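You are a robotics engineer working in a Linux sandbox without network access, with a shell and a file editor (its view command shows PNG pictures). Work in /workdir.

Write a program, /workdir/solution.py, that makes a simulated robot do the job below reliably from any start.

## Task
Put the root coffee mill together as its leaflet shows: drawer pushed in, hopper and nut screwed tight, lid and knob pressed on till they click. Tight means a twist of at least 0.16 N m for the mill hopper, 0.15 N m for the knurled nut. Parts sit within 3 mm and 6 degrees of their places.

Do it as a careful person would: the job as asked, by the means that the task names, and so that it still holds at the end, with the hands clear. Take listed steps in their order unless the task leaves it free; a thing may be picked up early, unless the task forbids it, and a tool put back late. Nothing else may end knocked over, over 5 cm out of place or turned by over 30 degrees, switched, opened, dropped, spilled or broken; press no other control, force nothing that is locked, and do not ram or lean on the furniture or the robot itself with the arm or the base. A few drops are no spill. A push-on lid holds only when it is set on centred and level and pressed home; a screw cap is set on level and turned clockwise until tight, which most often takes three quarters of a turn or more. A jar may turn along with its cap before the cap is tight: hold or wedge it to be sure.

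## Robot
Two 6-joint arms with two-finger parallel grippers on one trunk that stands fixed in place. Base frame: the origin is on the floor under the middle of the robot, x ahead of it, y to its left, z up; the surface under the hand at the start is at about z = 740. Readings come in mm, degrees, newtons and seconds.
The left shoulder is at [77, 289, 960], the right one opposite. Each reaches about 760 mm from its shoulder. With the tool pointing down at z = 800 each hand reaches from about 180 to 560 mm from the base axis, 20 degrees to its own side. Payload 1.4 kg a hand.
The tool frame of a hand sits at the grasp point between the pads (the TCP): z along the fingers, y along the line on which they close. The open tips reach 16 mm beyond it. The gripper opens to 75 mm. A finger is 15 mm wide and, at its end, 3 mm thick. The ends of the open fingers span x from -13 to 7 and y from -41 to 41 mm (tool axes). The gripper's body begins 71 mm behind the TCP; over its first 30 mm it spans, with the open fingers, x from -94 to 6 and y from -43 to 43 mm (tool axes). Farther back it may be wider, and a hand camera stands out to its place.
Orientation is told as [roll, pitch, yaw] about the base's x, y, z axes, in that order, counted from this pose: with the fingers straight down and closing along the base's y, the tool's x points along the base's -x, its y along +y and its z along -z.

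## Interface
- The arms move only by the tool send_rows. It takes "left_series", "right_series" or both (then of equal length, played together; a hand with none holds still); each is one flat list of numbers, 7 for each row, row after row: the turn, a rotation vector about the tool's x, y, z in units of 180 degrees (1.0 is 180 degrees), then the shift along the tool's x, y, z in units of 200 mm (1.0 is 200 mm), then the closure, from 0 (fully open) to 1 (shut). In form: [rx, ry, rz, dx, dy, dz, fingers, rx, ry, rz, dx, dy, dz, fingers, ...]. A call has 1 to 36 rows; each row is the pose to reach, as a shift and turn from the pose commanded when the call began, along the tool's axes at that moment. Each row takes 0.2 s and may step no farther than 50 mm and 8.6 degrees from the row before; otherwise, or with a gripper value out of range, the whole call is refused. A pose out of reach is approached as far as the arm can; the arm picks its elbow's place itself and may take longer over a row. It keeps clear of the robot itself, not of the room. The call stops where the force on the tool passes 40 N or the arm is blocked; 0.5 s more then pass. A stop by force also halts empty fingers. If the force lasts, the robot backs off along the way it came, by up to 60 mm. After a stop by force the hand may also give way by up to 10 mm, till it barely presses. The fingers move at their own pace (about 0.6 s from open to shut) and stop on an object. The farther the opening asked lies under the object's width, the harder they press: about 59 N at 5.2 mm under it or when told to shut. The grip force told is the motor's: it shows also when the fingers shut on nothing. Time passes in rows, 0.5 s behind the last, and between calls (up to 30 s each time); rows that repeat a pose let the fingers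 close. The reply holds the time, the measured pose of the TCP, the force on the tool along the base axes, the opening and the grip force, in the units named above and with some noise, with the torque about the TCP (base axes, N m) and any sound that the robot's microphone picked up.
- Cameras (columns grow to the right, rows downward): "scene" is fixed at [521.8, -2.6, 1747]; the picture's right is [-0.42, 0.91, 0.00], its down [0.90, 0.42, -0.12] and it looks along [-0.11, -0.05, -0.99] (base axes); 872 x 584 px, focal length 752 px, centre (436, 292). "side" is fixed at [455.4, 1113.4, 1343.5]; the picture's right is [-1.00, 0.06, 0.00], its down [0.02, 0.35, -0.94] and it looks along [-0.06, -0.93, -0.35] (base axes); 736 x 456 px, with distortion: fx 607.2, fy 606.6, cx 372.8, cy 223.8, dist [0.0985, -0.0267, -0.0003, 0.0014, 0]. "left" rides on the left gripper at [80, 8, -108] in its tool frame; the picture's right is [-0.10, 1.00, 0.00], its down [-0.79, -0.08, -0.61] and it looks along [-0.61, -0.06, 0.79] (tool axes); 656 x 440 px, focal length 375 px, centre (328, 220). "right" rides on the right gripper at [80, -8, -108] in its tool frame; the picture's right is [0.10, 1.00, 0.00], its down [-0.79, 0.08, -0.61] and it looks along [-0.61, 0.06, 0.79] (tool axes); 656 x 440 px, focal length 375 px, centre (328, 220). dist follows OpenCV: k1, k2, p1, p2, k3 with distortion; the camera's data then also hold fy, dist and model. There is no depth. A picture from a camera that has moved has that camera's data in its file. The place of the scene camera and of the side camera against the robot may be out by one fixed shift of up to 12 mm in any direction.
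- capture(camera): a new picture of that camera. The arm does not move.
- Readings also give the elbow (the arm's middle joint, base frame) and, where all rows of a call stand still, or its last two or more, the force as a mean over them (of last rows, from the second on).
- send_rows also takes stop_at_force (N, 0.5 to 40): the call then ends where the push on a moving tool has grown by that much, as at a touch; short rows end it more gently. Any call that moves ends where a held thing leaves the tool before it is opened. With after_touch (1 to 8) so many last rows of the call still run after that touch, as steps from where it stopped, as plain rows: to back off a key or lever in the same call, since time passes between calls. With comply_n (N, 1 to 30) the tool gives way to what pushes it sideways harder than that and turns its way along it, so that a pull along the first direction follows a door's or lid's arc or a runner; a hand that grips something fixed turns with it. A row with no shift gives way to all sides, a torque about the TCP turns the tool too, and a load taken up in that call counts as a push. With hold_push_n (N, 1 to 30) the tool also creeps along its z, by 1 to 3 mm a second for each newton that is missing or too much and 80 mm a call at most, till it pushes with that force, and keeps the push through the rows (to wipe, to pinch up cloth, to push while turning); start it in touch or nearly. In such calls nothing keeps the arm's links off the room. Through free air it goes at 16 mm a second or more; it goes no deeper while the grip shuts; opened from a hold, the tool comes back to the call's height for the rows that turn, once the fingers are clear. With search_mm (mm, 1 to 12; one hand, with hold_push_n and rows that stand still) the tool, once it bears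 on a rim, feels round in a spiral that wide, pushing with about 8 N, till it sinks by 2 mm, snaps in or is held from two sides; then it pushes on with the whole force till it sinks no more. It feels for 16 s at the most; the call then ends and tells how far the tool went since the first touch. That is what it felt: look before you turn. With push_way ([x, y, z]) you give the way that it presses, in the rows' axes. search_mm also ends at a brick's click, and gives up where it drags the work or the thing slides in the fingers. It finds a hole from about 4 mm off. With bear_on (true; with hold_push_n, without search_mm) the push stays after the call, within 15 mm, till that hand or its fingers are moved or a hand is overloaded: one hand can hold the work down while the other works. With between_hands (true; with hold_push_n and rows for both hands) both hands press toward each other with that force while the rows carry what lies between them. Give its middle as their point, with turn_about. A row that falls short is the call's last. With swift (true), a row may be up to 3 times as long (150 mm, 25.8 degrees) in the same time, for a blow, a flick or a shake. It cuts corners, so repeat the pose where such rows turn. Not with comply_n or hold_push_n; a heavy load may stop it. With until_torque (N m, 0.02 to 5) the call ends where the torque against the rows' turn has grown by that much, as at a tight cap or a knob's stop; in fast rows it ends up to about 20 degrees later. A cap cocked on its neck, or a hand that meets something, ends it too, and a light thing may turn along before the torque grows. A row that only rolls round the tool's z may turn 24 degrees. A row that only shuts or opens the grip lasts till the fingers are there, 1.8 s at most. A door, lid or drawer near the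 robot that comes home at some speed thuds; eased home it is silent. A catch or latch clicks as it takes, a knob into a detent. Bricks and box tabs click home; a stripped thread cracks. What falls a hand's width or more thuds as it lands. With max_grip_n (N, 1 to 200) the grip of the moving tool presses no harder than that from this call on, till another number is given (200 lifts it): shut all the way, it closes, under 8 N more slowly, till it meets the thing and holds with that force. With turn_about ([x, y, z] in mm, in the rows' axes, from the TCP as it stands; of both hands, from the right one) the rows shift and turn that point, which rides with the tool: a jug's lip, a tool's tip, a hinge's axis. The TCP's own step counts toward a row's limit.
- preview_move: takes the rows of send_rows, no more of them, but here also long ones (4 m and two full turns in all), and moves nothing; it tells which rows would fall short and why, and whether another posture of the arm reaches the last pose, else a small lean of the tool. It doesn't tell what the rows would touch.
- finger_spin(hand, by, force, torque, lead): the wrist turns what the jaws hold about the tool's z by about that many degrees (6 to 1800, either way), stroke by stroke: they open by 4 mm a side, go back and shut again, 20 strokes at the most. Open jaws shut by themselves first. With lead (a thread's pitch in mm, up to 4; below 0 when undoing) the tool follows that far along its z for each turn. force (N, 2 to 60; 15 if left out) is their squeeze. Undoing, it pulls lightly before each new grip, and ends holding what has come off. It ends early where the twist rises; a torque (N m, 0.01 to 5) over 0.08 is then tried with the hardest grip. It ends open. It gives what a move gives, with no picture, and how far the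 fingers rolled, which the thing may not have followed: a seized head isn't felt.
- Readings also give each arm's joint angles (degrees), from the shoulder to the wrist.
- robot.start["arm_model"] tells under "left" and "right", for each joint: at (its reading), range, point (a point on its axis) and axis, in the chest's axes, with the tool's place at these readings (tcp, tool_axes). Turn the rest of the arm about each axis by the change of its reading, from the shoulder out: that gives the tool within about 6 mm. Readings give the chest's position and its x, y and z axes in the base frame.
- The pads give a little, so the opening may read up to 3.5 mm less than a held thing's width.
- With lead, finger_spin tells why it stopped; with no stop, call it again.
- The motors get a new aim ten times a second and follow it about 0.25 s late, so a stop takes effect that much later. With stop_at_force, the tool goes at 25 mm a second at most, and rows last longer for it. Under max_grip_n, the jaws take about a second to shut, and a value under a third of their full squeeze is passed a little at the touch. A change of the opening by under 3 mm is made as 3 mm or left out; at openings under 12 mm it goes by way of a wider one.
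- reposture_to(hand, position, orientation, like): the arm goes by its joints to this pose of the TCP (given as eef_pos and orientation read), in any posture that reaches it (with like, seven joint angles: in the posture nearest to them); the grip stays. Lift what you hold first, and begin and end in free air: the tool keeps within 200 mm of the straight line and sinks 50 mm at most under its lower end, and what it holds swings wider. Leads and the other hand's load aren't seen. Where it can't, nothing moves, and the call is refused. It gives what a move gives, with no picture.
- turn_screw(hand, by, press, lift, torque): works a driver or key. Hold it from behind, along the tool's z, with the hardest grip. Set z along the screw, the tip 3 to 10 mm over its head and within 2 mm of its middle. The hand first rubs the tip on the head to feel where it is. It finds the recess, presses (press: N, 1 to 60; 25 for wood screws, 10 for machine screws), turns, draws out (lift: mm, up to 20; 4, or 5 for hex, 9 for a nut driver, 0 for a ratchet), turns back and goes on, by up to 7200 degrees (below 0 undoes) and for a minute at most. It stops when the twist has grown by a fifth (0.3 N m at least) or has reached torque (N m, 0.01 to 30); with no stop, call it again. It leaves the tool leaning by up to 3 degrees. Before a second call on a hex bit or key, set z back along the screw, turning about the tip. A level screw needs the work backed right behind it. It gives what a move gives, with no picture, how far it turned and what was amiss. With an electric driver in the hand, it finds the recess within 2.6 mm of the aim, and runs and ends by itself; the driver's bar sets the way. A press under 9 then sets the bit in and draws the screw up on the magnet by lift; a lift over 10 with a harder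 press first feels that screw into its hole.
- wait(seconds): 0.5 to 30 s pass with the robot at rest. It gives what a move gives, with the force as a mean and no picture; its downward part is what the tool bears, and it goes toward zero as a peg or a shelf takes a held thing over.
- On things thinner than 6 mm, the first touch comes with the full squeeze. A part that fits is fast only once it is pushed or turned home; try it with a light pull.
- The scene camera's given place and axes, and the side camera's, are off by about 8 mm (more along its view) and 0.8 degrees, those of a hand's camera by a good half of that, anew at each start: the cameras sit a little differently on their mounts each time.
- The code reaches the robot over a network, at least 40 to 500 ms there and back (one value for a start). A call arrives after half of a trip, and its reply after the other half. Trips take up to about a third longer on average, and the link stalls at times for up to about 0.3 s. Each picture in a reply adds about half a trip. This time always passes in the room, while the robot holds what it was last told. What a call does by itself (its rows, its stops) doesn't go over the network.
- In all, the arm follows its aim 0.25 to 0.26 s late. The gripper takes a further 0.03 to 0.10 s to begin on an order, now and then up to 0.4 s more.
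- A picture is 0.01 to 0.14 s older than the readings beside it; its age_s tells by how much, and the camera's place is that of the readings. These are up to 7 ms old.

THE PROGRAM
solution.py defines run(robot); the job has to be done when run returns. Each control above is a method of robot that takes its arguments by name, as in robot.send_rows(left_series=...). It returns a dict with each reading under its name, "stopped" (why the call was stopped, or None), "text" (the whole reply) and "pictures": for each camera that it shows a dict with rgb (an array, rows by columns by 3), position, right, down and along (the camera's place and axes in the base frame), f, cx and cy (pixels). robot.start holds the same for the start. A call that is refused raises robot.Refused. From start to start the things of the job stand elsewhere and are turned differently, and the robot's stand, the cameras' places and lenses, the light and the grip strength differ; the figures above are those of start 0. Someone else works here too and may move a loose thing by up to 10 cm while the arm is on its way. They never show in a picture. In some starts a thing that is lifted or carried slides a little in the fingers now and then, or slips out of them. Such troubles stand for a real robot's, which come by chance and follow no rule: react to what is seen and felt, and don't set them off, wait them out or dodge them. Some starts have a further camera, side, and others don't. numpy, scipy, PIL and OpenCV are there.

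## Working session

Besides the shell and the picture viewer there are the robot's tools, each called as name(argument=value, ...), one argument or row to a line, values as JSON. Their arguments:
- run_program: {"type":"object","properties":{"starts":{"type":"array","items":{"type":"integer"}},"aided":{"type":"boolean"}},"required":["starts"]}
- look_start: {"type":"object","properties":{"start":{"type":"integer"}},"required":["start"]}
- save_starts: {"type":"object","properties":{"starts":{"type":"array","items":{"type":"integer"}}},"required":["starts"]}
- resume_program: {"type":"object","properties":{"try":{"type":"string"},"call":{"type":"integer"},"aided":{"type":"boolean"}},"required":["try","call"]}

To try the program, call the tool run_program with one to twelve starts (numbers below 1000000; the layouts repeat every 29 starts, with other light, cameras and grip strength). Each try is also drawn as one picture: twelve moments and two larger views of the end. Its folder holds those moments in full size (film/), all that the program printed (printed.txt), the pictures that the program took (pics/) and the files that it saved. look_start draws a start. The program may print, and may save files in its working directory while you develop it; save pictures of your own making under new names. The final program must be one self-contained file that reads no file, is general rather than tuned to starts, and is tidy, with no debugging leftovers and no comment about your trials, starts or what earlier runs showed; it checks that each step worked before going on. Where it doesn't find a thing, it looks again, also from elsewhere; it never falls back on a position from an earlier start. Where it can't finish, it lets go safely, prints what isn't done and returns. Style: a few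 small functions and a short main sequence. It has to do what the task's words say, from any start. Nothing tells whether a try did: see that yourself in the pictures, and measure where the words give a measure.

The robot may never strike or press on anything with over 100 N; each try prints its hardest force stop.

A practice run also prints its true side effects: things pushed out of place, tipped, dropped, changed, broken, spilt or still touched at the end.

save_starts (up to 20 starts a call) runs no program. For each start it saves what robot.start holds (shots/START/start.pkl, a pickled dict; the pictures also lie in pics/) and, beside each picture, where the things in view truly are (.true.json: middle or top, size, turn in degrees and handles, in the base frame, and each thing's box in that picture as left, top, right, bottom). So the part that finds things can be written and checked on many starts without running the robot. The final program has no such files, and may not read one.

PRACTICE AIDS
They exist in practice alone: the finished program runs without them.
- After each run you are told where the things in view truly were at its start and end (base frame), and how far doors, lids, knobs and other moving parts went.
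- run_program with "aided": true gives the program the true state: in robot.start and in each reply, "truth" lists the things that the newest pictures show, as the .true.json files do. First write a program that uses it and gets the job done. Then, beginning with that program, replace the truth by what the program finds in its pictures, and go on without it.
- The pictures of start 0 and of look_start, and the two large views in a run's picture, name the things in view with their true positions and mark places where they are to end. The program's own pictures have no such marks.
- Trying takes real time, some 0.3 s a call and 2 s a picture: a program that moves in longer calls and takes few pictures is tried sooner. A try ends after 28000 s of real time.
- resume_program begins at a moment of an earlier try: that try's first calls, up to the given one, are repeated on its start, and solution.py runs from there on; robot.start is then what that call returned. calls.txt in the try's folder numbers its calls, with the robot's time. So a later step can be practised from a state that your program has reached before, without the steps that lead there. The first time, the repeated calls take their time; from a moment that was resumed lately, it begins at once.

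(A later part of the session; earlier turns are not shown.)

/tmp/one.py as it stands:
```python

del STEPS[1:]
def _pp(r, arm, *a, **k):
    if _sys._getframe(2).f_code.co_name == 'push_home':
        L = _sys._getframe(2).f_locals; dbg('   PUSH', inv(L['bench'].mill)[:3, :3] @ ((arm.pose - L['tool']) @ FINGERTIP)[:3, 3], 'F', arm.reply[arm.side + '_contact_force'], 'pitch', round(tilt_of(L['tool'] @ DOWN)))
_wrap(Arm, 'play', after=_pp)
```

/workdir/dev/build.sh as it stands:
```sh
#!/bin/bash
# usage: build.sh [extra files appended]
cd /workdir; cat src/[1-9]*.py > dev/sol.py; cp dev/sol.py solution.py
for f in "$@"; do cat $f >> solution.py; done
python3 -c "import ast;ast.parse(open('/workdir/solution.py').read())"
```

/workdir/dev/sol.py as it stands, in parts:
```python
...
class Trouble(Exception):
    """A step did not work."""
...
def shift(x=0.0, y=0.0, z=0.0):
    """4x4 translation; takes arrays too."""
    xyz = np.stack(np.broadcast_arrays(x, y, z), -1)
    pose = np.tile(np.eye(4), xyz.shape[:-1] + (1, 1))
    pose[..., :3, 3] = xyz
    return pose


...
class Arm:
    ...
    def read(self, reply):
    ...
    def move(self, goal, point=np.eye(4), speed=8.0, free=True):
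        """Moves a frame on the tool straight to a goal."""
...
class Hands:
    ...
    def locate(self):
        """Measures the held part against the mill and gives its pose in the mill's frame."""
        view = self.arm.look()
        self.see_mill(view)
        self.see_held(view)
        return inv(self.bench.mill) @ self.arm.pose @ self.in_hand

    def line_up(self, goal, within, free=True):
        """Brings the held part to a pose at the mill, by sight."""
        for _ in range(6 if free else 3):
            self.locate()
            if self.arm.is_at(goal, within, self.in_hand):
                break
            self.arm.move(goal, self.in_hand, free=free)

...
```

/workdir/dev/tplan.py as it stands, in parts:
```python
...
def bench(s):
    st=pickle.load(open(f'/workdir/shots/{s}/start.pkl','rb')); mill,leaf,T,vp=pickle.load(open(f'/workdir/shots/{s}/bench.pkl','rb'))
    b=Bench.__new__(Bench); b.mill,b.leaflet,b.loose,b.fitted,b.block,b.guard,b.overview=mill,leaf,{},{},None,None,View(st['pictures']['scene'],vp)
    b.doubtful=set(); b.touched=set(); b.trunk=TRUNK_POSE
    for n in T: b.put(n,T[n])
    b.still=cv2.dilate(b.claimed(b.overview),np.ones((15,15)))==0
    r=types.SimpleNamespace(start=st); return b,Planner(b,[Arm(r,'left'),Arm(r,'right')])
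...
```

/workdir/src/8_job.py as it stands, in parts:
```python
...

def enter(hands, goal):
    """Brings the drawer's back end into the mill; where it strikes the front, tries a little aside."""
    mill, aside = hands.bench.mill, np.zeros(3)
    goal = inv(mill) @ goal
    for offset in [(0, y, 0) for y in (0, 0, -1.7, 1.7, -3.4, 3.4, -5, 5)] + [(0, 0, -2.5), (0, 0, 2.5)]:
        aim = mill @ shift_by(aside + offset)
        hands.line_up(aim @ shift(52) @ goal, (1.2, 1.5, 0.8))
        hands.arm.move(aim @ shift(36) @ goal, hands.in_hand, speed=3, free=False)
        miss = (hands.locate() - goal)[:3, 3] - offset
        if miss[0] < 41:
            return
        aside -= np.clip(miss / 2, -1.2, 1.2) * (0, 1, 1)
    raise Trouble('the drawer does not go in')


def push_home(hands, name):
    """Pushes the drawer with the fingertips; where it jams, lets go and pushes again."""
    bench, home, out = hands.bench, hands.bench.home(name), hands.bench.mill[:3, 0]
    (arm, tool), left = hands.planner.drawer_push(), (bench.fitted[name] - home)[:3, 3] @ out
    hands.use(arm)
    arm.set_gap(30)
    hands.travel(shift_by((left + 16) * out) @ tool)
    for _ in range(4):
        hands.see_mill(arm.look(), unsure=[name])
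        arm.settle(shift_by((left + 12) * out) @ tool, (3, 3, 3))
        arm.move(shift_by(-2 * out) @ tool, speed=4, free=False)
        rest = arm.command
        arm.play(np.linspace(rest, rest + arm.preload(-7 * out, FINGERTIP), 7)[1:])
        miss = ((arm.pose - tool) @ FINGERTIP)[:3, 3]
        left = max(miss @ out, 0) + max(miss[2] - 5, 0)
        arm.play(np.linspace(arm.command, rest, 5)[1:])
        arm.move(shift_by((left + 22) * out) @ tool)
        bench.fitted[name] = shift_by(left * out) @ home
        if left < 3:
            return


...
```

run_program(
  starts=[41,56,63,64,47,12,70],
)

```text
start 41: the program ran to its end; ended at 360 s after 109 calls; force stops 0; side effects: none; picture: runs/047_start41/film.png
truly, at the start (base frame, mm): mill drawer middle [389.0, -23.0, 758.0], turned 102.0 degrees; burr spindle middle [552.0, -108.0, 794.0], turned -74.0 degrees; ring burr middle [545.0, 163.0, 748.0], turned 53.0 degrees; spacer ring middle [647.0, -139.0, 744.0], turned 38.0 degrees; mill crank middle [440.0, -155.0, 753.0], turned 89.0 degrees; mill hopper middle [356.0, 147.0, 765.0], turned -138.0 degrees; hopper lid middle [325.0, -158.0, 749.0], turned 52.0 degrees; knurled nut middle [418.0, 242.0, 748.0], turned -169.0 degrees; crank knob middle [260.0, 21.0, 754.0], turned 130.0 degrees; spindle block middle [552.0, -108.0, 748.0], turned -74.0 degrees; root coffee carton middle [347.0, 390.0, 750.0], turned 7.0 degrees; leaf drying tray middle [362.0, -420.0, 751.0], turned -90.0 degrees; roof peg middle [497.0, -391.0, 760.0], turned -90.0 degrees; wrapped soap middle [492.0, 395.0, 749.0], turned -5.0 degrees; peg block middle [497.0, -415.0, 751.0], turned -90.0 degrees; roof peg middle [497.0, -439.0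, 760.0], turned -90.0 degrees
truly, at the end (base frame, mm): mill drawer middle [508.0, 20.0, 770.0], turned -90.0 degrees; burr spindle middle [552.0, -108.0, 794.0], turned -74.0 degrees; ring burr middle [545.0, 163.0, 748.0], turned 53.0 degrees; spacer ring middle [647.0, -139.0, 744.0], turned 38.0 degrees; mill crank middle [440.0, -155.0, 753.0], turned 89.0 degrees; mill hopper middle [356.0, 147.0, 765.0], turned -138.0 degrees; hopper lid middle [325.0, -158.0, 749.0], turned 52.0 degrees; knurled nut middle [418.0, 242.0, 748.0], turned -169.0 degrees; crank knob middle [260.0, 21.0, 754.0], turned 130.0 degrees; yellow mailer right front ear middle [322.0, 571.0, 741.0], turned to -0.0 degrees (shut 90.0, open 0.0); flower drying tray middle [362.0, -570.0, 751.0], turned -90.0 degrees; yellow mailer front wall middle [321.0, 690.0, 741.0], turned to 0.0 degrees (shut 90.0, open 0.0); root coffee carton middle [347.0, 390.0, 750.0], turned 7.0 degrees; leaf drying tray middle [362.0, -420.0, 751.0], turned -90.0 degrees; yellow mailer right wall top middle [405.0, 527.0, 741.0], turned to 0.0 degrees (shut 90.0, open 0.0); yellow mailer right outer wall middle [405.0, 561.0, 741.0], turned to -0.0 degrees (shut 90.0, open 0.0)
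truly, parts that move: yellow mailer right front ear turns from 90 (shut) to 0 (open) degrees: -0 at the start, -0 to -0 on the way, -0 at the end; yellow mailer front wall turns from 90 (shut) to 0 (open) degrees: 0 at the start, 0 to 0 on the way, 0 at the end; yellow mailer right wall top turns from 90 (shut) to 0 (open) degrees: 0 at the start, 0 to 0 on the way, 0 at the end; yellow mailer right outer wall turns from 90 (shut) to 0 (open) degrees: -0 at the start, -0 to -0 on the way, -0 at the end
The mill is put together.

start 56: the program ran to its end; ended at 208 s after 66 calls; force stops 0; side effects: none; picture: runs/047_start56/film.png
truly, at the start (base frame, mm): mill drawer middle [294.0, -131.0, 758.0], turned 161.0 degrees; burr spindle middle [440.0, -324.0, 794.0], turned -101.0 degrees; ring burr middle [203.0, -221.0, 748.0], turned -22.0 degrees; spacer ring middle [604.0, -110.0, 744.0], turned 137.0 degrees; mill crank middle [327.0, 0.0, 753.0], turned 161.0 degrees; mill hopper middle [569.0, 13.0, 765.0], turned -4.0 degrees; hopper lid middle [507.0, -260.0, 749.0], turned 113.0 degrees; knurled nut middle [427.0, -33.0, 748.0], turned -14.0 degrees; crank knob middle [460.0, 198.0, 754.0], turned -2.0 degrees; spindle block middle [440.0, -324.0, 748.0], turned -101.0 degrees; roof peg middle [146.0, -416.0, 760.0], turned -135.0 degrees; peg block middle [129.0, -433.0, 751.0], turned -135.0 degrees; roof peg middle [112.0, -450.0, 760.0], turned -135.0 degrees; vent cowl middle [171.0, -511.0, 755.0], turned -135.0 degrees; leaf drying tray middle [30.0, -341.0, 751.0], turned -135.0 degrees; coffee mill leaflet middle [666.0, -325.0, 873.0], turned -133.0 degrees
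truly, at the end (base frame, mm): mill drawer middle [445.0, -133.0, 770.0], turned -135.0 degrees; burr spindle middle [440.0, -324.0, 794.0], turned -101.0 degrees; ring burr middle [203.0, -221.0, 748.0], turned -22.0 degrees; spacer ring middle [604.0, -110.0, 744.0], turned 137.0 degrees; mill crank middle [347.0, -233.0, 753.0], turned 166.0 degrees; mill hopper middle [569.0, 13.0, 765.0], turned -4.0 degrees; hopper lid middle [507.0, -260.0, 749.0], turned 113.0 degrees; knurled nut middle [427.0, -33.0, 748.0], turned -14.0 degrees; crank knob middle [460.0, 198.0, 754.0], turned -2.0 degrees; roof peg middle [112.0, -450.0, 760.0], turned -135.0 degrees; vent cowl middle [171.0, -511.0, 755.0], turned -135.0 degrees; roof peg middle [146.0, -416.0, 760.0], turned -135.0 degrees; root drying tray middle [47.0, -542.0, 751.0], turned -135.0 degrees; peg block middle [129.0, -433.0, 751.0], turned -135.0 degrees; leaf drying tray middle [30.0, -341.0, 751.0], turned -135.0 degrees; flower drying tray middle [-76.0, -447.0, 751.0], turned -135.0 degrees
The mill is put together.

start 63: the program ran to its end; ended at 276 s after 83 calls; force stops 0; side effects: none; picture: runs/047_start63/film.png
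truly, at the start (base frame, mm): mill drawer middle [527.0, 46.0, 758.0], turned 173.0 degrees; burr spindle middle [398.0, -218.0, 794.0], turned -137.0 degrees; ring burr middle [291.0, -146.0, 748.0], turned 138.0 degrees; spacer ring middle [447.0, -375.0, 744.0], turned -132.0 degrees; mill crank middle [417.0, -294.0, 753.0], turned 63.0 degrees; mill hopper middle [661.0, -66.0, 765.0], turned 131.0 degrees; hopper lid middle [430.0, -78.0, 749.0], turned 52.0 degrees; knurled nut middle [618.0, -115.0, 748.0], turned -143.0 degrees; crank knob middle [321.0, -235.0, 754.0], turned 76.0 degrees; spindle block middle [398.0, -218.0, 748.0], turned -137.0 degrees; roof peg middle [216.0, -416.0, 760.0], turned -135.0 degrees; peg block middle [199.0, -433.0, 751.0], turned -135.0 degrees; roof peg middle [182.0, -450.0, 760.0], turned -135.0 degrees; leaf drying tray middle [100.0, -341.0, 751.0], turned -135.0 degrees; vent cowl middle [242.0, -511.0, 755.0], turned -135.0 degrees; coffee mill leaflet middle [694.0, -260.0, 873.0], turned -138.0 degrees
truly, at the end (base frame, mm): mill drawer middle [515.0, -133.0, 770.0], turned -135.0 degrees; burr spindle middle [398.0, -218.0, 794.0], turned -137.0 degrees; ring burr middle [291.0, -146.0, 748.0], turned 138.0 degrees; spacer ring middle [447.0, -375.0, 744.0], turned -132.0 degrees; mill crank middle [417.0, -294.0, 753.0], turned 63.0 degrees; mill hopper middle [661.0, -66.0, 765.0], turned 131.0 degrees; hopper lid middle [372.0, -137.0, 749.0], turned 52.0 degrees; knurled nut middle [618.0, -115.0, 748.0], turned -143.0 degrees; crank knob middle [321.0, -235.0, 754.0], turned 76.0 degrees; roof peg middle [182.0, -450.0, 760.0], turned -135.0 degrees; root drying tray middle [118.0, -542.0,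 751.0], turned -135.0 degrees; roof peg middle [216.0, -416.0, 760.0], turned -135.0 degrees; vent cowl middle [242.0, -511.0, 755.0], turned -135.0 degrees; peg block middle [199.0, -433.0, 751.0], turned -135.0 degrees; flower drying tray middle [-6.0, -447.0, 751.0], turned -135.0 degrees; leaf drying tray middle [100.0, -341.0, 751.0], turned -135.0 degrees
truly, parts that move: yellow mailer right inner wall turns from 90 (shut) to 0 (open) degrees: 0 at the start, 0 to 0 on the way, 0 at the end
The mill is put together.

start 64: the program ran to its end; ended at 238 s after 73 calls; force stops 0; side effects: none; picture: runs/047_start64/film.png
truly, at the start (base frame, mm): mill drawer middle [681.0, -57.0, 758.0], turned 60.0 degrees; burr spindle middle [438.0, -216.0, 794.0], turned -113.0 degrees; ring burr middle [376.0, -274.0, 748.0], turned 104.0 degrees; spacer ring middle [398.0, -96.0, 744.0], turned 28.0 degrees; mill crank middle [322.0, -118.0, 753.0], turned -92.0 degrees; mill hopper middle [624.0, -173.0, 765.0], turned 139.0 degrees; hopper lid middle [480.0, 31.0, 749.0], turned 112.0 degrees; knurled nut middle [324.0, -10.0, 748.0], turned 157.0 degrees; crank knob middle [581.0, 18.0, 754.0], turned -86.0 degrees; spindle block middle [438.0, -216.0, 748.0], turned -113.0 degrees; roof peg middle [181.0, -380.0, 760.0], turned -135.0 degrees; peg block middle [164.0, -397.0, 751.0], turned -135.0 degrees; roof peg middle [147.0, -414.0, 760.0], turned -135.0 degrees; vent cowl middle [206.0, -475.0, 755.0], turned -135.0 degrees; leaf drying tray middle [65.0, -305.0, 751.0], turned -135.0 degrees; root drying tray middle [83.0, -507.0, 751.0], turned -135.0 degrees
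truly, at the end (base frame, mm): mill drawer middle [480.0, -97.0, 770.0], turned -135.0 degrees; burr spindle middle [438.0, -216.0, 794.0], turned -113.0 degrees; ring burr middle [376.0, -274.0, 748.0], turned 104.0 degrees; spacer ring middle [398.0, -96.0, 744.0], turned 28.0 degrees; mill crank middle [322.0, -118.0, 753.0], turned -92.0 degrees; mill hopper middle [624.0, -173.0, 765.0], turned 139.0 degrees; hopper lid middle [480.0, 31.0, 749.0], turned 112.0 degrees; knurled nut middle [324.0, -10.0, 748.0], turned 157.0 degrees; crank knob middle [581.0, 18.0, 754.0], turned -86.0 degrees; roof peg middle [147.0, -414.0, 760.0], turned -135.0 degrees; root drying tray middle [83.0, -507.0, 751.0], turned -135.0 degrees; vent cowl middle [206.0, -475.0, 755.0], turned -135.0 degrees; roof peg middle [181.0, -380.0, 760.0], turned -135.0 degrees; peg block middle [164.0, -397.0, 751.0], turned -135.0 degrees; leaf drying tray middle [65.0, -305.0, 751.0], turned -135.0 degrees; drying safe leaflet middle [156.0, -863.0, 873.0], turned -135.0 degrees
truly, parts that move: yellow mailer right inner wall turns from 90 (shut) to 0 (open) degrees: 0 at the start, 0 to 0 on the way, 0 at the end; yellow mailer right wall top turns from 90 (shut) to 0 (open) degrees: 0 at the start, 0 to 0 on the way, 0 at the end; yellow mailer right lid wing turns from 90 (shut) to 0 (open) degrees: 0 at the start, 0 to 0 on the way, 0 at the end; yellow mailer right back ear turns from 90 (shut) to 0 (open) degrees: 0 at the start, 0 to 0 on the way, 0 at the end
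The mill is put together.

start 47: the program ran to its end; ended at 439 s after 120 calls; force stops 0; side effects: none; picture: runs/047_start47/film.png
truly, at the start (base frame, mm): mill drawer middle [631.0, 57.0, 758.0], turned 45.0 degrees; burr spindle middle [423.0, -307.0, 794.0], turned -146.0 degrees; ring burr middle [448.0, -41.0, 748.0], turned -3.0 degrees; spacer ring middle [225.0, -143.0, 744.0], turned 5.0 degrees; mill crank middle [382.0, -110.0, 753.0], turned 156.0 degrees; mill hopper middle [754.0, -90.0, 765.0], turned -67.0 degrees; hopper lid middle [558.0, -255.0, 749.0], turned -131.0 degrees; knurled nut middle [548.0, 44.0, 748.0], turned 167.0 degrees; crank knob middle [408.0, 64.0, 754.0], turned 79.0 degrees; spindle block middle [423.0, -307.0, 748.0], turned -146.0 degrees; roof peg middle [216.0, -416.0, 760.0], turned -135.0 degrees; peg block middle [199.0, -433.0, 751.0], turned -135.0 degrees; roof peg middle [182.0, -450.0, 760.0], turned -135.0 degrees; leaf drying tray middle [100.0, -341.0, 751.0], turned -135.0 degrees; vent cowl middle [242.0, -511.0, 755.0], turned -135.0 degrees
truly, at the end (base frame, mm): mill drawer middle [516.0, -132.0, 770.0], turned -135.0 degrees; burr spindle middle [423.0, -307.0, 794.0], turned -146.0 degrees; ring burr middle [398.0, -400.0, 748.0], turned -84.0 degrees; spacer ring middle [225.0, -143.0, 744.0], turned 5.0 degrees; mill crank middle [382.0, -110.0, 753.0], turned 156.0 degrees; mill hopper middle [754.0, -90.0, 765.0], turned -67.0 degrees; hopper lid middle [558.0, -255.0, 749.0], turned -131.0 degrees; knurled nut middle [548.0, 44.0, 748.0], turned 167.0 degrees; crank knob middle [408.0, 64.0, 754.0], turned 79.0 degrees; roof peg middle [182.0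, -450.0, 760.0], turned -135.0 degrees; root drying tray middle [118.0, -542.0, 751.0], turned -135.0 degrees; vent cowl middle [242.0, -511.0, 755.0], turned -135.0 degrees; roof peg middle [216.0, -416.0, 760.0], turned -135.0 degrees; peg block middle [199.0, -433.0, 751.0], turned -135.0 degrees; flower drying tray middle [-6.0, -447.0, 751.0], turned -135.0 degrees; leaf drying tray middle [100.0, -341.0, 751.0], turned -135.0 degrees
truly, parts that move: yellow mailer right inner wall turns from 90 (shut) to 0 (open) degrees: 0 at the start, 0 to 0 on the way, 0 at the end; yellow mailer right wall top turns from 90 (shut) to 0 (open) degrees: 0 at the start, 0 to 0 on the way, 0 at the end; yellow mailer right outer wall turns from 90 (shut) to 0 (open) degrees: -0 at the start, -0 to -0 on the way, -0 at the end
Trouble with the drawer: the right arm did not arrive: stopped in row 7 (right hand): the held thing left the tool; the commanded pose is now the measured one
The mill is put together.

start 12: the program ran to its end; ended at 242 s after 73 calls; force stops 0; side effects: none; picture: runs/047_start12/film.png
truly, at the start (base frame, mm): mill drawer middle [389.0, -23.0, 758.0], turned 102.0 degrees; burr spindle middle [552.0, -108.0, 794.0], turned -74.0 degrees; ring burr middle [545.0, 163.0, 748.0], turned 53.0 degrees; spacer ring middle [647.0, -139.0, 744.0], turned 38.0 degrees; mill crank middle [440.0, -155.0, 753.0], turned 89.0 degrees; mill hopper middle [356.0, 147.0, 765.0], turned -138.0 degrees; hopper lid middle [325.0, -158.0, 749.0], turned 52.0 degrees; knurled nut middle [418.0, 242.0, 748.0], turned -169.0 degrees; crank knob middle [260.0, 21.0, 754.0], turned 130.0 degrees; root coffee carton middle [347.0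, 390.0, 750.0], turned 7.0 degrees; spindle block middle [552.0, -108.0, 748.0], turned -74.0 degrees; leaf drying tray middle [362.0, -420.0, 751.0], turned -90.0 degrees
truly, at the end (base frame, mm): mill drawer middle [508.0, 20.0, 770.0], turned -90.0 degrees; burr spindle middle [552.0, -108.0, 794.0], turned -74.0 degrees; ring burr middle [545.0, 163.0, 748.0], turned 53.0 degrees; spacer ring middle [647.0, -139.0, 744.0], turned 38.0 degrees; mill crank middle [440.0, -155.0, 753.0], turned 89.0 degrees; mill hopper middle [356.0, 147.0, 765.0], turned -138.0 degrees; hopper lid middle [325.0, -158.0, 749.0], turned 52.0 degrees; knurled nut middle [418.0, 242.0, 748.0], turned -169.0 degrees; crank knob middle [260.0, 21.0, 754.0], turned 130.0 degrees; yellow mailer right front ear middle [322.0, 571.0, 741.0], turned to -0.0 degrees (shut 90.0, open 0.0); flower drying tray middle [362.0, -570.0, 751.0], turned -90.0 degrees; yellow mailer front wall middle [321.0, 690.0, 741.0], turned to 0.0 degrees (shut 90.0, open 0.0); root coffee carton middle [347.0, 390.0, 750.0], turned 7.0 degrees; leaf drying tray middle [362.0, -420.0, 751.0], turned -90.0 degrees; yellow mailer right wall top middle [405.0, 527.0, 741.0], turned to 0.0 degrees (shut 90.0, open 0.0); yellow mailer right outer wall middle [405.0, 561.0, 741.0], turned to -0.0 degrees (shut 90.0, open 0.0)
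truly, parts that move: yellow mailer right front ear turns from 90 (shut) to 0 (open) degrees: -0 at the start, -0 to -0 on the way, -0 at the end; yellow mailer front wall turns from 90 (shut) to 0 (open) degrees: 0 at the start, 0 to 0 on the way, 0 at the end; yellow mailer right wall top turns from 90 (shut) to 0 (open) degrees: 0 at the start, 0 to 0 on the way, 0 at the end; yellow mailer right outer wall turns from 90 (shut) to 0 (open) degrees: -0 at the start, -0 to -0 on the way, -0 at the end; yellow mailer right inner wall turns from 90 (shut) to 0 (open) degrees: 0 at the start, 0 to 0 on the way, 0 at the end
The mill is put together.

start 70: the program ran to its end; ended at 299 s after 101 calls; force stops 0; side effects: none; picture: runs/047_start70/film.png
truly, at the start (base frame, mm): mill drawer middle [389.0, -23.0, 758.0], turned 102.0 degrees; burr spindle middle [552.0, -108.0, 794.0], turned -74.0 degrees; ring burr middle [545.0, 163.0, 748.0], turned 53.0 degrees; spacer ring middle [647.0, -139.0, 744.0], turned 38.0 degrees; mill crank middle [440.0, -155.0, 753.0], turned 89.0 degrees; mill hopper middle [356.0, 147.0, 765.0], turned -138.0 degrees; hopper lid middle [325.0, -158.0, 749.0], turned 52.0 degrees; knurled nut middle [418.0, 242.0, 748.0], turned -169.0 degrees; crank knob middle [260.0, 21.0, 754.0], turned 130.0 degrees; spindle block middle [552.0, -108.0, 748.0], turned -74.0 degrees; root coffee carton middle [347.0, 390.0, 750.0], turned 7.0 degrees; leaf drying tray middle [362.0, -420.0, 751.0], turned -90.0 degrees
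truly, at the end (base frame, mm): mill drawer middle [508.0, 20.0, 770.0], turned -90.0 degrees; burr spindle middle [552.0, -108.0, 794.0], turned -74.0 degrees; ring burr middle [545.0, 163.0, 748.0], turned 53.0 degrees; spacer ring middle [647.0, -139.0, 744.0], turned 38.0 degrees; mill crank middle [440.0, -155.0, 753.0], turned 89.0 degrees; mill hopper middle [356.0, 147.0, 765.0], turned -138.0 degrees; hopper lid middle [325.0, -158.0, 749.0], turned 52.0 degrees; knurled nut middle [418.0, 242.0, 748.0], turned -169.0 degrees; crank knob middle [260.0, 21.0, 754.0], turned 130.0 degrees; yellow mailer right front ear middle [322.0, 571.0, 741.0], turned to -0.0 degrees (shut 90.0, open 0.0); flower drying tray middle [362.0, -570.0, 751.0], turned -90.0 degrees; yellow mailer front wall middle [321.0, 690.0, 741.0], turned to 0.0 degrees (shut 90.0, open 0.0); root coffee carton middle [347.0, 390.0, 750.0], turned 7.0 degrees; leaf drying tray middle [362.0, -420.0, 751.0], turned -90.0 degrees; yellow mailer right wall top middle [405.0, 527.0, 741.0], turned to 0.0 degrees (shut 90.0, open 0.0); yellow mailer right outer wall middle [405.0, 561.0, 741.0], turned to -0.0 degrees (shut 90.0, open 0.0)
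truly, parts that move: yellow mailer right front ear turns from 90 (shut) to 0 (open) degrees: -0 at the start, -0 to -0 on the way, -0 at the end; yellow mailer front wall turns from 90 (shut) to 0 (open) degrees: 0 at the start, 0 to 0 on the way, 0 at the end; yellow mailer right wall top turns from 90 (shut) to 0 (open) degrees: 0 at the start, 0 to 0 on the way, 0 at the end; yellow mailer right outer wall turns from 90 (shut) to 0 (open) degrees: -0 at the start, -0 to -0 on the way, -0 at the end; yellow mailer right inner wall turns from 90 (shut) to 0 (open) degrees: 0 at the start, 0 to 0 on the way, 0 at the end
The mill is put together.
```

```bash
cd /workdir; for r in runs/047*; do echo "== ${r#runs/047_} $(grep PUSH $r/dbg.txt | awk 'NR%2==1' | sed 's/.*PUSH//; s/F \[.*\] pitch/p/' | tr '\n' ' ') | $(grep 'SEEN drawer' $r/dbg.txt | tail -1)"; done; grep "CARRY\|TROUBLE\|EXAM\|INSPECT\|AT \|SLID" runs/047_start41/dbg.txt | cut -c1-120; grep "CARRY\|TROUBLE\|EXAM\|INSPECT\|AT \|SLID" runs/047_start70/dbg.txt | cut -c1-120
```

```text
== start12  [-2.2  1.1  1.3] p 13  | [71]    SEEN drawer [18.6  0.1 11.2] [-0. -0.] yaw 0.2
== start41  [-2.   0.2 -0.1] p 13  | [107]    SEEN drawer [18.6  0.1 11.3] [ 0. -0.] yaw 0.1
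== start47  [-3.8 -1.4  2. ] p 13  | [118]    SEEN drawer [19.2 -0.1 11.3] [ 0. -0.] yaw 0.1
== start56  [-2.8 -1.1  2.4] p 13  | [64]    SEEN drawer [19.1 -0.2 11.3] [ 0. -0.] yaw -0.1
== start63  [-3.  -0.8  3.5] p 13  | [81]    SEEN drawer [18.5 -0.1 11.3] [-0. -0.] yaw 0.0
== start64  [-2.5 -0.2  2.5] p 13  | [71]    SEEN drawer [19.1 -0.2 11.3] [ 0. -0.] yaw 0.0
== start70  [-2.5  0.3 -1.3] p 13  | [99]    SEEN drawer [19.   0.1 11.3] [ 0. -0.] yaw 0.2
[17] CARRY drawer right pitch 0 0 cost 5.1 tip 16 ('aside', array([ 394.7, -273.6]), 0)
[33] CARRY drawer right pitch 15 15 cost 1.9 tip 26 SEAT
[47]    AT [111.3   5.3   8.5] [ 1.8 -0.2] yaw 0.9 gap 5.9 lag [ 0.  -0.  -0.1  0.   0.   0. ]
[49]    AT [101.9  -1.7  12.9] [-0.   0.1] yaw 0.5 gap 5.9 lag [-0.1  0.2 -0.3  0.3 -0.1  0.1]
[51]    AT [100.8  -0.4  12.3] [ 0.1 -0.1] yaw 0.2 gap 5.9 lag [-0.1 -0.  -0.   0.  -0.   0.1]
[53]    AT [93.  -0.4 11.6] [ 0.3 -1.3] yaw 0.1 gap 5.9 lag [-0.3  0.  -0.2 -1.  -0.7 -0.3]
[54]    AT [93.  -0.4 11.7] [ 0.3 -1.4] yaw 0.1 gap 5.9 lag [-0.3  0.  -0.2 -1.  -0.7 -0.3]
[56]    AT [96.9  2.9 12.6] [-0.1  0.2] yaw -0.4 gap 5.9 lag [ 0.1 -0.2  0.1  0.  -0.   0. ]
[58]    AT [100.2   2.   13.1] [ 0.3 -0.2] yaw -0.1 gap 5.9 lag [ 0.1 -0.  -0.1 -0.1  0.1 -0. ]
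[60]    AT [101.3   1.4  11.9] [ 0.1 -0.2] yaw -0.1 gap 5.9 lag [ 0.1  0.  -0.4  0.2 -0.1 -0.1]
[62]    AT [99.4 -0.3 14.9] [-0.1  0.1] yaw -0.2 gap 5.9 lag [ 0.  -0.   0.2 -0.2  0.  -0.1]
[64]    AT [93.4 -3.3 14.1] [ 0.2 -1.1] yaw 0.7 gap 5.9 lag [-0.5  0.2 -0.2 -0.8 -0.5 -0.2]
[65]    AT [93.4 -3.5 14.1] [ 0.1 -1.1] yaw 0.6 gap 5.9 lag [-0.5  0.2 -0.2 -0.8 -0.5 -0.2]
[67]    AT [97.2  1.4 13.8] [-0.1  0.2] yaw -0.3 gap 5.9 lag [ 0.  -0.1  0.3 -0.2 -0.  -0. ]
[69]    AT [99.6 -0.4 14. ] [-0.  -0.1] yaw -0.1 gap 5.9 lag [ 0.   0.   0.2 -0.2 -0.  -0. ]
[71]    AT [93.4 -4.3 12.6] [ 0.1 -0.9] yaw 0.7 gap 5.9 lag [-0.6  0.3 -0.5 -0.5 -0.4 -0.3]
[72]    AT [93.3 -4.3 12.5] [ 0.1 -0.9] yaw 0.6 gap 5.9 lag [-0.6  0.3 -0.5 -0.5 -0.4 -0.3]
[74]    AT [99.5  5.1 14.6] [-0.1  0.2] yaw 0.0 gap 5.9 lag [-0.1  0.2 -0.1 -0.   0.   0.1]
[76]    AT [93.2  1.1 12.6] [ 0.2 -1.3] yaw 0.3 gap 5.9 lag [-0.5  0.   0.  -0.9 -0.5 -0.5]
[77]    AT [93.1  1.1 12.5] [ 0.2 -1.3] yaw 0.3 gap 5.9 lag [-0.5  0.   0.  -0.9 -0.5 -0.5]
[79]    AT [97.4  2.1 13.6] [-0.1  0.1] yaw -0.4 gap 5.9 lag [ 0.1 -0.  -0.1  0.1 -0.  -0. ]
[81]    AT [100.2  -1.1  14.9] [-0.1 -0.1] yaw 0.1 gap 5.9 lag [ 0.   0.   0.1 -0.2 -0.1 -0.1]
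[83]    AT [93.3 -4.2 11.4] [ 0.4 -1.1] yaw 0.7 gap 5.9 lag [-0.5 -0.2  0.2 -0.9 -0.6 -0. ]
[84]    AT [93.4 -4.4 11.4] [ 0.3 -1.2] yaw 0.9 gap 5.9 lag [-0.5 -0.2  0.2 -0.9 -0.6 -0. ]
[86]    AT [100.    7.1  13.7] [0.1 0.2] yaw 0.1 gap 5.9 lag [-0.2 -0.1 -0.1  0.1  0.1  0.2]
[88]    AT [88.8  2.2 15.3] [-0.2 -0.2] yaw 0.3 gap 5.9 lag [-0.5  0.2 -0.1 -0.1 -0.4 -0.1]
[90]    AT [47.7 -0.1 13. ] [0.3 0.1] yaw 0.0 gap 5.9 lag [-0.1  0.1  0.3 -0.2  0.1 -0. ]
[17] CARRY drawer right pitch 0 0 cost 6.2 tip 16 ('aside', array([ 371.7, -261.7]), 0)
[35] CARRY drawer right pitch 15 15 cost 1.9 tip 26 SEAT
[50]    AT [108.9   5.9   7.5] [ 1.3 -0.5] yaw -0.1 gap 5.8 lag [-0.  -0.1 -0.  -0.   0.1 -0.2]
[52]    AT [103.6  -0.4  12.6] [ 0.3 -0.1] yaw 0.5 gap 5.8 lag [-0.2  0.2 -0.4  0.1  0.1  0.1]
[54]    AT [98.5 -1.8 17.5] [-0.2  0.5] yaw 0.2 gap 5.8 lag [-0.1  0.3  0.2 -0.1  0.   0.1]
[56]    AT [98.8 -2.3 13.5] [-0.2  0.1] yaw 0.1 gap 5.8 lag [ 0.  -0.2  0.5 -0.2 -0.   0.1]
[58]    AT [99.4 -0.6 12.7] [0.1 0.1] yaw 0.2 gap 5.8 lag [-0.1 -0.1  0.2 -0.1  0.   0.1]
[60]    AT [93.2 -1.8 12.6] [ 0.1 -1.3] yaw 0.5 gap 5.8 lag [-0.4  0.1 -0.  -1.1 -0.8 -0.1]
[61]    AT [93.3 -1.8 12.7] [ 0.2 -1.3] yaw 0.5 gap 5.8 lag [-0.4  0.1 -0.  -1.1 -0.8 -0.1]
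[63]    AT [96.6  3.7 15.8] [-0.   0.2] yaw -0.5 gap 5.8 lag [ 0.2  0.2  0.1 -0.2  0.1 -0. ]
[65]    AT [97.3  1.1 15.3] [-0.2  0.1] yaw -0.2 gap 5.8 lag [ 0.3  0.   0.4 -0.2 -0.1  0. ]
[67]    AT [99.8  4.3 12.2] [ 0.4 -0.1] yaw -0.3 gap 5.8 lag [ 0.   0.  -0.2 -0.1  0.2 -0. ]
[69]    AT [100.5  -0.2  13.1] [-0.  0.] yaw 0.1 gap 5.8 lag [-0.1 -0.   0.   0.1  0.1 -0.1]
[71]    AT [99.5 -0.9 17.2] [-0.2  0.3] yaw 0.4 gap 5.8 lag [ 0.   0.3  0.1 -0.2 -0.   0.2]
[74]    AT [93.1 -1.3 11. ] [ 0.3 -1.4] yaw 0.3 gap 5.8 lag [-0.5 -0.2  0.2 -1.  -0.7 -0.3]
[75]    AT [93.2 -1.4 11. ] [ 0.2 -1.4] yaw 0.3 gap 5.8 lag [-0.5 -0.2  0.2 -1.  -0.7 -0.3]
[77]    AT [97.5  3.  14.8] [0.  0.2] yaw -0.5 gap 5.8 lag [ 0.1  0.  -0.  -0.1  0.1 -0.1]
[79]    AT [99.4 -1.  14.5] [-0.2 -0.1] yaw -0.0 gap 5.8 lag [ 0.2 -0.1  0.3 -0.1 -0.1  0. ]
[81]    AT [86.2 -0.2 13. ] [ 0.2 -0.2] yaw 0.1 gap 5.8 lag [-0.1 -0.1 -0.1 -0.1  0.  -0.2]
[83]    AT [48.2  0.1 12.9] [0.2 0.2] yaw -0.1 gap 5.8 lag [-0.1  0.   0.2 -0.3  0.2 -0.1]
```

```bash
cd /workdir; cat > /tmp/ed.py <<'E'
J='/workdir/src/8_job.py'
s=open(J).read()
a=s.index('def enter('); b=s.index('def push_home(')
s=s[:a]+'''def enter(hands, goal):
    """Brings the drawer's back end into the mill; where it strikes the front, slides it to and fro there."""
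    mill = hands.bench.mill
    goal = inv(mill) @ goal
    for up in (0.5, 0.5, 2.5, -1.5):
        hands.line_up(mill @ shift(52, 0, up) @ goal, (1.2, 1.5, 0.8))
        for across in (0, 3.5, -3.5, 7, -7):
            hands.arm.move(mill @ shift(36, across, up) @ goal, hands.in_hand, speed=3, free=False)
            if (hands.locate() - goal)[0, 3] < 41:
                return
    raise Trouble('the drawer does not go in')


'''+s[b:]
open(J,'w').write(s)
E
python3 /tmp/ed.py; dev/build.sh dev/log.py /tmp/one.py; for r in runs/04[567]*; do echo -n "${r#runs/}:$(sed -n '/STEP slide_in/,/leave drawer/p' $r/dbg.txt | grep -c contact) "; done
```

```text
045_start20:3 045_start41:4 045_start56:3 045_start61:2 045_start63:3 045_start64:3 045_start7:2 045_start72:4 045_start74:2 045_start76:15 045_start83:5 045_start86:4 046_start18:4 046_start34:3 046_start35:3 046_start37:5 046_start41:4 046_start43:3 046_start47:4 046_start56:3 046_start63:3 046_start64:3 046_start7:2 046_start76:4 047_start12:3 047_start41:8 047_start47:4 047_start56:3 047_start63:3 047_start64:3 047_start70:5 
```

run_program(
  starts=[41,70,37,99,43],
)

```text
start 41: the program ran to its end; ended at 276 s after 75 calls; force stops 0; side effects: none; picture: runs/048_start41/film.png
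truly, at the start (base frame, mm): mill drawer middle [389.0, -23.0, 758.0], turned 102.0 degrees; burr spindle middle [552.0, -108.0, 794.0], turned -74.0 degrees; ring burr middle [545.0, 163.0, 748.0], turned 53.0 degrees; spacer ring middle [647.0, -139.0, 744.0], turned 38.0 degrees; mill crank middle [440.0, -155.0, 753.0], turned 89.0 degrees; mill hopper middle [356.0, 147.0, 765.0], turned -138.0 degrees; hopper lid middle [325.0, -158.0, 749.0], turned 52.0 degrees; knurled nut middle [418.0, 242.0, 748.0], turned -169.0 degrees; crank knob middle [260.0, 21.0, 754.0], turned 130.0 degrees; spindle block middle [552.0, -108.0, 748.0], turned -74.0 degrees; root coffee carton middle [347.0, 390.0, 750.0], turned 7.0 degrees; leaf drying tray middle [362.0, -420.0, 751.0], turned -90.0 degrees; roof peg middle [497.0, -391.0, 760.0], turned -90.0 degrees; wrapped soap middle [492.0, 395.0, 749.0], turned -5.0 degrees; peg block middle [497.0, -415.0, 751.0], turned -90.0 degrees; roof peg middle [497.0, -439.0, 760.0], turned -90.0 degrees
truly, at the end (base frame, mm): mill drawer middle [508.0, 20.0, 770.0], turned -90.0 degrees; burr spindle middle [552.0, -108.0, 794.0], turned -74.0 degrees; ring burr middle [545.0, 163.0, 748.0], turned 53.0 degrees; spacer ring middle [647.0, -139.0, 744.0], turned 38.0 degrees; mill crank middle [440.0, -155.0, 753.0], turned 89.0 degrees; mill hopper middle [356.0, 147.0, 765.0], turned -138.0 degrees; hopper lid middle [325.0, -158.0, 749.0], turned 52.0 degrees; knurled nut middle [418.0, 242.0, 748.0], turned -169.0 degrees; crank knob middle [260.0, 21.0, 754.0], turned 130.0 degrees; yellow mailer right front ear middle [322.0, 571.0, 741.0], turned to -0.0 degrees (shut 90.0, open 0.0); flower drying tray middle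 [362.0, -570.0, 751.0], turned -90.0 degrees; yellow mailer front wall middle [321.0, 690.0, 741.0], turned to 0.0 degrees (shut 90.0, open 0.0); root coffee carton middle [347.0, 390.0, 750.0], turned 7.0 degrees; leaf drying tray middle [362.0, -420.0, 751.0], turned -90.0 degrees; yellow mailer right wall top middle [405.0, 527.0, 741.0], turned to 0.0 degrees (shut 90.0, open 0.0); yellow mailer right outer wall middle [405.0, 561.0, 741.0], turned to -0.0 degrees (shut 90.0, open 0.0)
truly, parts that move: yellow mailer right front ear turns from 90 (shut) to 0 (open) degrees: -0 at the start, -0 to -0 on the way, -0 at the end; yellow mailer front wall turns from 90 (shut) to 0 (open) degrees: 0 at the start, 0 to 0 on the way, 0 at the end; yellow mailer right wall top turns from 90 (shut) to 0 (open) degrees: 0 at the start, 0 to 0 on the way, 0 at the end; yellow mailer right outer wall turns from 90 (shut) to 0 (open) degrees: -0 at the start, -0 to -0 on the way, -0 at the end
The mill is put together.

start 70: the program ran to its end; ended at 266 s after 84 calls; force stops 0; side effects: none; picture: runs/048_start70/film.png
truly, at the start (base frame, mm): mill drawer middle [389.0, -23.0, 758.0], turned 102.0 degrees; burr spindle middle [552.0, -108.0, 794.0], turned -74.0 degrees; ring burr middle [545.0, 163.0, 748.0], turned 53.0 degrees; spacer ring middle [647.0, -139.0, 744.0], turned 38.0 degrees; mill crank middle [440.0, -155.0, 753.0], turned 89.0 degrees; mill hopper middle [356.0, 147.0, 765.0], turned -138.0 degrees; hopper lid middle [325.0, -158.0, 749.0], turned 52.0 degrees; knurled nut middle [418.0, 242.0, 748.0], turned -169.0 degrees; crank knob middle [260.0, 21.0, 754.0], turned 130.0 degrees; spindle block middle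 [552.0, -108.0, 748.0], turned -74.0 degrees; root coffee carton middle [347.0, 390.0, 750.0], turned 7.0 degrees; leaf drying tray middle [362.0, -420.0, 751.0], turned -90.0 degrees
truly, at the end (base frame, mm): mill drawer middle [508.0, 19.0, 770.0], turned -90.0 degrees; burr spindle middle [552.0, -108.0, 794.0], turned -74.0 degrees; ring burr middle [545.0, 163.0, 748.0], turned 53.0 degrees; spacer ring middle [647.0, -139.0, 744.0], turned 38.0 degrees; mill crank middle [440.0, -155.0, 753.0], turned 89.0 degrees; mill hopper middle [356.0, 147.0, 765.0], turned -138.0 degrees; hopper lid middle [325.0, -158.0, 749.0], turned 52.0 degrees; knurled nut middle [418.0, 242.0, 748.0], turned -169.0 degrees; crank knob middle [260.0, 21.0, 754.0], turned 130.0 degrees; yellow mailer right front ear middle [322.0, 571.0, 741.0], turned to -0.0 degrees (shut 90.0, open 0.0); flower drying tray middle [362.0, -570.0, 751.0], turned -90.0 degrees; yellow mailer front wall middle [321.0, 690.0, 741.0], turned to 0.0 degrees (shut 90.0, open 0.0); root coffee carton middle [347.0, 390.0, 750.0], turned 7.0 degrees; leaf drying tray middle [362.0, -420.0, 751.0], turned -90.0 degrees; yellow mailer right wall top middle [405.0, 527.0, 741.0], turned to 0.0 degrees (shut 90.0, open 0.0); yellow mailer right outer wall middle [405.0, 561.0, 741.0], turned to -0.0 degrees (shut 90.0, open 0.0)
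truly, parts that move: yellow mailer right front ear turns from 90 (shut) to 0 (open) degrees: -0 at the start, -0 to -0 on the way, -0 at the end; yellow mailer front wall turns from 90 (shut) to 0 (open) degrees: 0 at the start, 0 to 0 on the way, 0 at the end; yellow mailer right wall top turns from 90 (shut) to 0 (open) degrees: 0 at the start, 0 to 0 on the way, 0 at the end; yellow mailer right outer wall turns from 90 (shut) to 0 (open) degrees: -0 at the start, -0 to -0 on the way, -0 at the end; yellow mailer right inner wall turns from 90 (shut) to 0 (open) degrees: 0 at the start, 0 to 0 on the way, 0 at the end
The mill is put together.

start 37: the program ran to its end; ended at 401 s after 113 calls; force stops 0; side effects: none; picture: runs/048_start37/film.png
truly, at the start (base frame, mm): mill drawer middle [511.0, 97.0, 758.0], turned 46.0 degrees; burr spindle middle [423.0, -150.0, 794.0], turned -164.0 degrees; ring burr middle [485.0, -316.0, 748.0], turned 98.0 degrees; spacer ring middle [387.0, -255.0, 744.0], turned 42.0 degrees; mill crank middle [443.0, 32.0, 753.0], turned -54.0 degrees; mill hopper middle [672.0, -91.0, 765.0], turned 130.0 degrees; hopper lid middle [357.0, -8.0, 749.0], turned -66.0 degrees; knurled nut middle [649.0, 47.0, 748.0], turned 9.0 degrees; crank knob middle [608.0, 160.0, 754.0], turned 120.0 degrees; vent cowl middle [242.0, -440.0, 755.0], turned -135.0 degrees; roof peg middle [182.0, -379.0, 760.0], turned -135.0 degrees; roof peg middle [216.0, -345.0, 760.0], turned -135.0 degrees; peg block middle [199.0, -362.0, 751.0], turned -135.0 degrees; root drying tray middle [118.0, -472.0, 751.0], turned -135.0 degrees; leaf drying tray middle [100.0, -270.0, 751.0], turned -135.0 degrees; spindle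 block middle [423.0, -150.0, 748.0], turned -164.0 degrees
truly, at the end (base frame, mm): mill drawer middle [516.0, -62.0, 770.0], turned -135.0 degrees; burr spindle middle [423.0, -150.0, 794.0], turned -164.0 degrees; ring burr middle [485.0, -316.0, 748.0], turned 98.0 degrees; spacer ring middle [387.0, -255.0, 744.0], turned 42.0 degrees; mill crank middle [488.0, -235.0, 753.0], turned -134.0 degrees; mill hopper middle [672.0, -91.0, 765.0], turned 130.0 degrees; hopper lid middle [357.0, -8.0, 749.0], turned -66.0 degrees; knurled nut middle [649.0, 47.0, 748.0], turned 9.0 degrees; crank knob middle [608.0, 160.0, 754.0], turned 120.0 degrees; root drying tray middle [118.0, -472.0, 751.0], turned -135.0 degrees; roof peg middle [182.0, -379.0, 760.0], turned -135.0 degrees; vent cowl middle [242.0, -440.0, 755.0], turned -135.0 degrees; roof peg middle [216.0, -345.0, 760.0], turned -135.0 degrees; peg block middle [199.0, -362.0, 751.0], turned -135.0 degrees; drying safe leaflet middle [191.0, -828.0, 873.0], turned -135.0 degrees; leaf drying tray middle [100.0, -270.0, 751.0], turned -135.0 degrees
truly, parts that move: yellow mailer right inner wall turns from 90 (shut) to 0 (open) degrees: 0 at the start, 0 to 0 on the way, 0 at the end
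The mill is put together.

start 99: the program ran to its end; ended at 263 s after 81 calls; force stops 0; side effects: none; picture: runs/048_start99/film.png
truly, at the start (base frame, mm): mill drawer middle [389.0, -23.0, 758.0], turned 102.0 degrees; burr spindle middle [552.0, -108.0, 794.0], turned -74.0 degrees; ring burr middle [545.0, 163.0, 748.0], turned 53.0 degrees; spacer ring middle [647.0, -139.0, 744.0], turned 38.0 degrees; mill crank middle [440.0, -155.0, 753.0], turned 89.0 degrees; mill hopper middle [356.0, 147.0, 765.0], turned -138.0 degrees; hopper lid middle [325.0, -158.0, 749.0], turned 52.0 degrees; knurled nut middle [418.0, 242.0, 748.0], turned -169.0 degrees; crank knob middle [260.0, 21.0, 754.0], turned 130.0 degrees; leaf drying tray middle [362.0, -420.0, 751.0], turned -90.0 degrees; flower drying tray middle [362.0, -570.0, 751.0], turned -90.0 degrees; roof peg middle [497.0, -439.0, 760.0], turned -90.0 degrees; roof peg middle [497.0, -391.0, 760.0], turned -90.0 degrees; peg block middle [497.0, -415.0, 751.0], turned -90.0 degrees; root drying tray middle [517.0, -550.0, 751.0], turned -90.0 degrees; root coffee carton middle [347.0, 390.0, 750.0], turned 7.0 degrees
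truly, at the end (base frame, mm): mill drawer middle [508.0, 19.0, 770.0], turned -90.0 degrees; burr spindle middle [552.0, -108.0, 794.0], turned -74.0 degrees; ring burr middle [545.0, 163.0, 748.0], turned 53.0 degrees; spacer ring middle [647.0, -139.0, 744.0], turned 38.0 degrees; mill crank middle [440.0, -155.0, 753.0], turned 89.0 degrees; mill hopper middle [356.0, 147.0, 765.0], turned -138.0 degrees; hopper lid middle [325.0, -158.0, 749.0], turned 52.0 degrees; knurled nut middle [418.0, 242.0, 748.0], turned -169.0 degrees; crank knob middle [260.0, 21.0, 754.0], turned 130.0 degrees; yellow mailer right front ear middle [322.0, 571.0, 741.0], turned to -0.0 degrees (shut 90.0, open 0.0); flower drying tray middle [362.0, -570.0, 751.0], turned -90.0 degrees; yellow mailer front wall middle [321.0, 690.0, 741.0], turned to 0.0 degrees (shut 90.0, open 0.0); root coffee carton middle [347.0, 390.0, 750.0], turned 7.0 degrees; leaf drying tray middle [362.0, -420.0, 751.0], turned -90.0 degrees; yellow mailer right wall top middle [405.0, 527.0, 741.0], turned to 0.0 degrees (shut 90.0, open 0.0); yellow mailer right outer wall middle [405.0, 561.0, 741.0], turned to -0.0 degrees (shut 90.0, open 0.0)
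truly, parts that move: yellow mailer front wall turns from 90 (shut) to 0 (open) degrees: 0 at the start, 0 to 0 on the way, 0 at the end; yellow mailer right outer wall turns from 90 (shut) to 0 (open) degrees: -0 at the start, -0 to -0 on the way, -0 at the end; yellow mailer right inner wall turns from 90 (shut) to 0 (open) degrees: 0 at the start, 0 to 0 on the way, 0 at the end; yellow mailer right front ear turns from 90 (shut) to 0 (open) degrees: -0 at the start, -0 to -0 on the way, -0 at the end; yellow mailer right wall top turns from 90 (shut) to 0 (open) degrees: 0 at the start, 0 to 0 on the way, 0 at the end
The mill is put together.

start 43: the program ran to its end; ended at 236 s after 71 calls; force stops 0; side effects: none; picture: runs/048_start43/film.png
truly, at the start (base frame, mm): mill drawer middle [657.0, -184.0, 758.0], turned -70.0 degrees; burr spindle middle [434.0, -202.0, 794.0], turned -148.0 degrees; ring burr middle [357.0, -158.0, 748.0], turned -44.0 degrees; spacer ring middle [431.0, 42.0, 744.0], turned -163.0 degrees; mill crank middle [500.0, 152.0, 753.0], turned 85.0 degrees; mill hopper middle [553.0, -294.0, 765.0], turned 114.0 degrees; hopper lid middle [253.0, -122.0, 749.0], turned -58.0 degrees; knurled nut middle [659.0, -52.0, 748.0], turned 168.0 degrees; crank knob middle [419.0, -117.0, 754.0], turned 77.0 degrees; spindle block middle [434.0, -202.0, 748.0], turned -148.0 degrees; roof peg middle [252.0, -380.0, 760.0], turned -135.0 degrees; leaf drying tray middle [136.0, -305.0, 751.0], turned -135.0 degrees; peg block middle [235.0, -397.0, 751.0], turned -135.0 degrees; roof peg middle [218.0, -414.0, 760.0], turned -135.0 degrees; vent cowl middle [277.0, -475.0, 755.0], turned -135.0 degrees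; flower drying tray middle [30.0, -412.0, 751.0], turned -135.0 degrees
truly, at the end (base frame, mm): mill drawer middle [550.0, -98.0, 770.0], turned -135.0 degrees; burr spindle middle [434.0, -202.0, 794.0], turned -148.0 degrees; ring burr middle [357.0, -158.0, 748.0], turned -44.0 degrees; spacer ring middle [431.0, 42.0, 744.0], turned -163.0 degrees; mill crank middle [500.0, 152.0, 753.0], turned 85.0 degrees; mill hopper middle [553.0, -294.0, 765.0], turned 114.0 degrees; hopper lid middle [253.0, -122.0, 749.0], turned -58.0 degrees; knurled nut middle [659.0, -52.0, 748.0], turned 168.0 degrees; crank knob middle [419.0, -117.0, 754.0], turned 77.0 degrees; root drying tray middle [153.0, -507.0, 751.0], turned -135.0 degrees; roof peg middle [218.0, -414.0, 760.0], turned -135.0 degrees; vent cowl middle [277.0, -475.0, 755.0], turned -135.0 degrees; flower drying tray middle [30.0, -412.0, 751.0], turned -135.0 degrees; roof peg middle [252.0, -380.0, 760.0], turned -135.0 degrees; peg block middle [235.0, -397.0, 751.0], turned -135.0 degrees; leaf drying tray middle [136.0, -305.0, 751.0], turned -135.0 degrees
The mill is put together.
```

```bash
cd /workdir; for r in runs/048*; do echo "${r#runs/}: $(sed -n '/STEP slide_in/,/leave drawer/p' $r/dbg.txt | grep -A3 contact | grep 'AT ' | awk -F'[][]' '{printf "[%s] ", $4}')"; done; dev/build.sh dev/log.py; cp -r src /tmp/src_049
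```

```text
048_start37: [84.4 -0.3 14.7] [47.7 -1.  11.7] 
048_start41: [83.8  0.8 12.8] [46.9 -0.  14.9] 
048_start43: [85.3 -0.3 13.4] 
048_start70: [93.8 -4.1 15.1] [82.9  1.  15.1] [46.9  0.3 13.8] 
048_start99: [92.8 -4.  12.7] [93.   3.1 10.6] [92.5  0.2 11.9] [93.2  6.7 11.3] [87.4 -1.2 14. ] [48.7 -1.3 14.6] 
```

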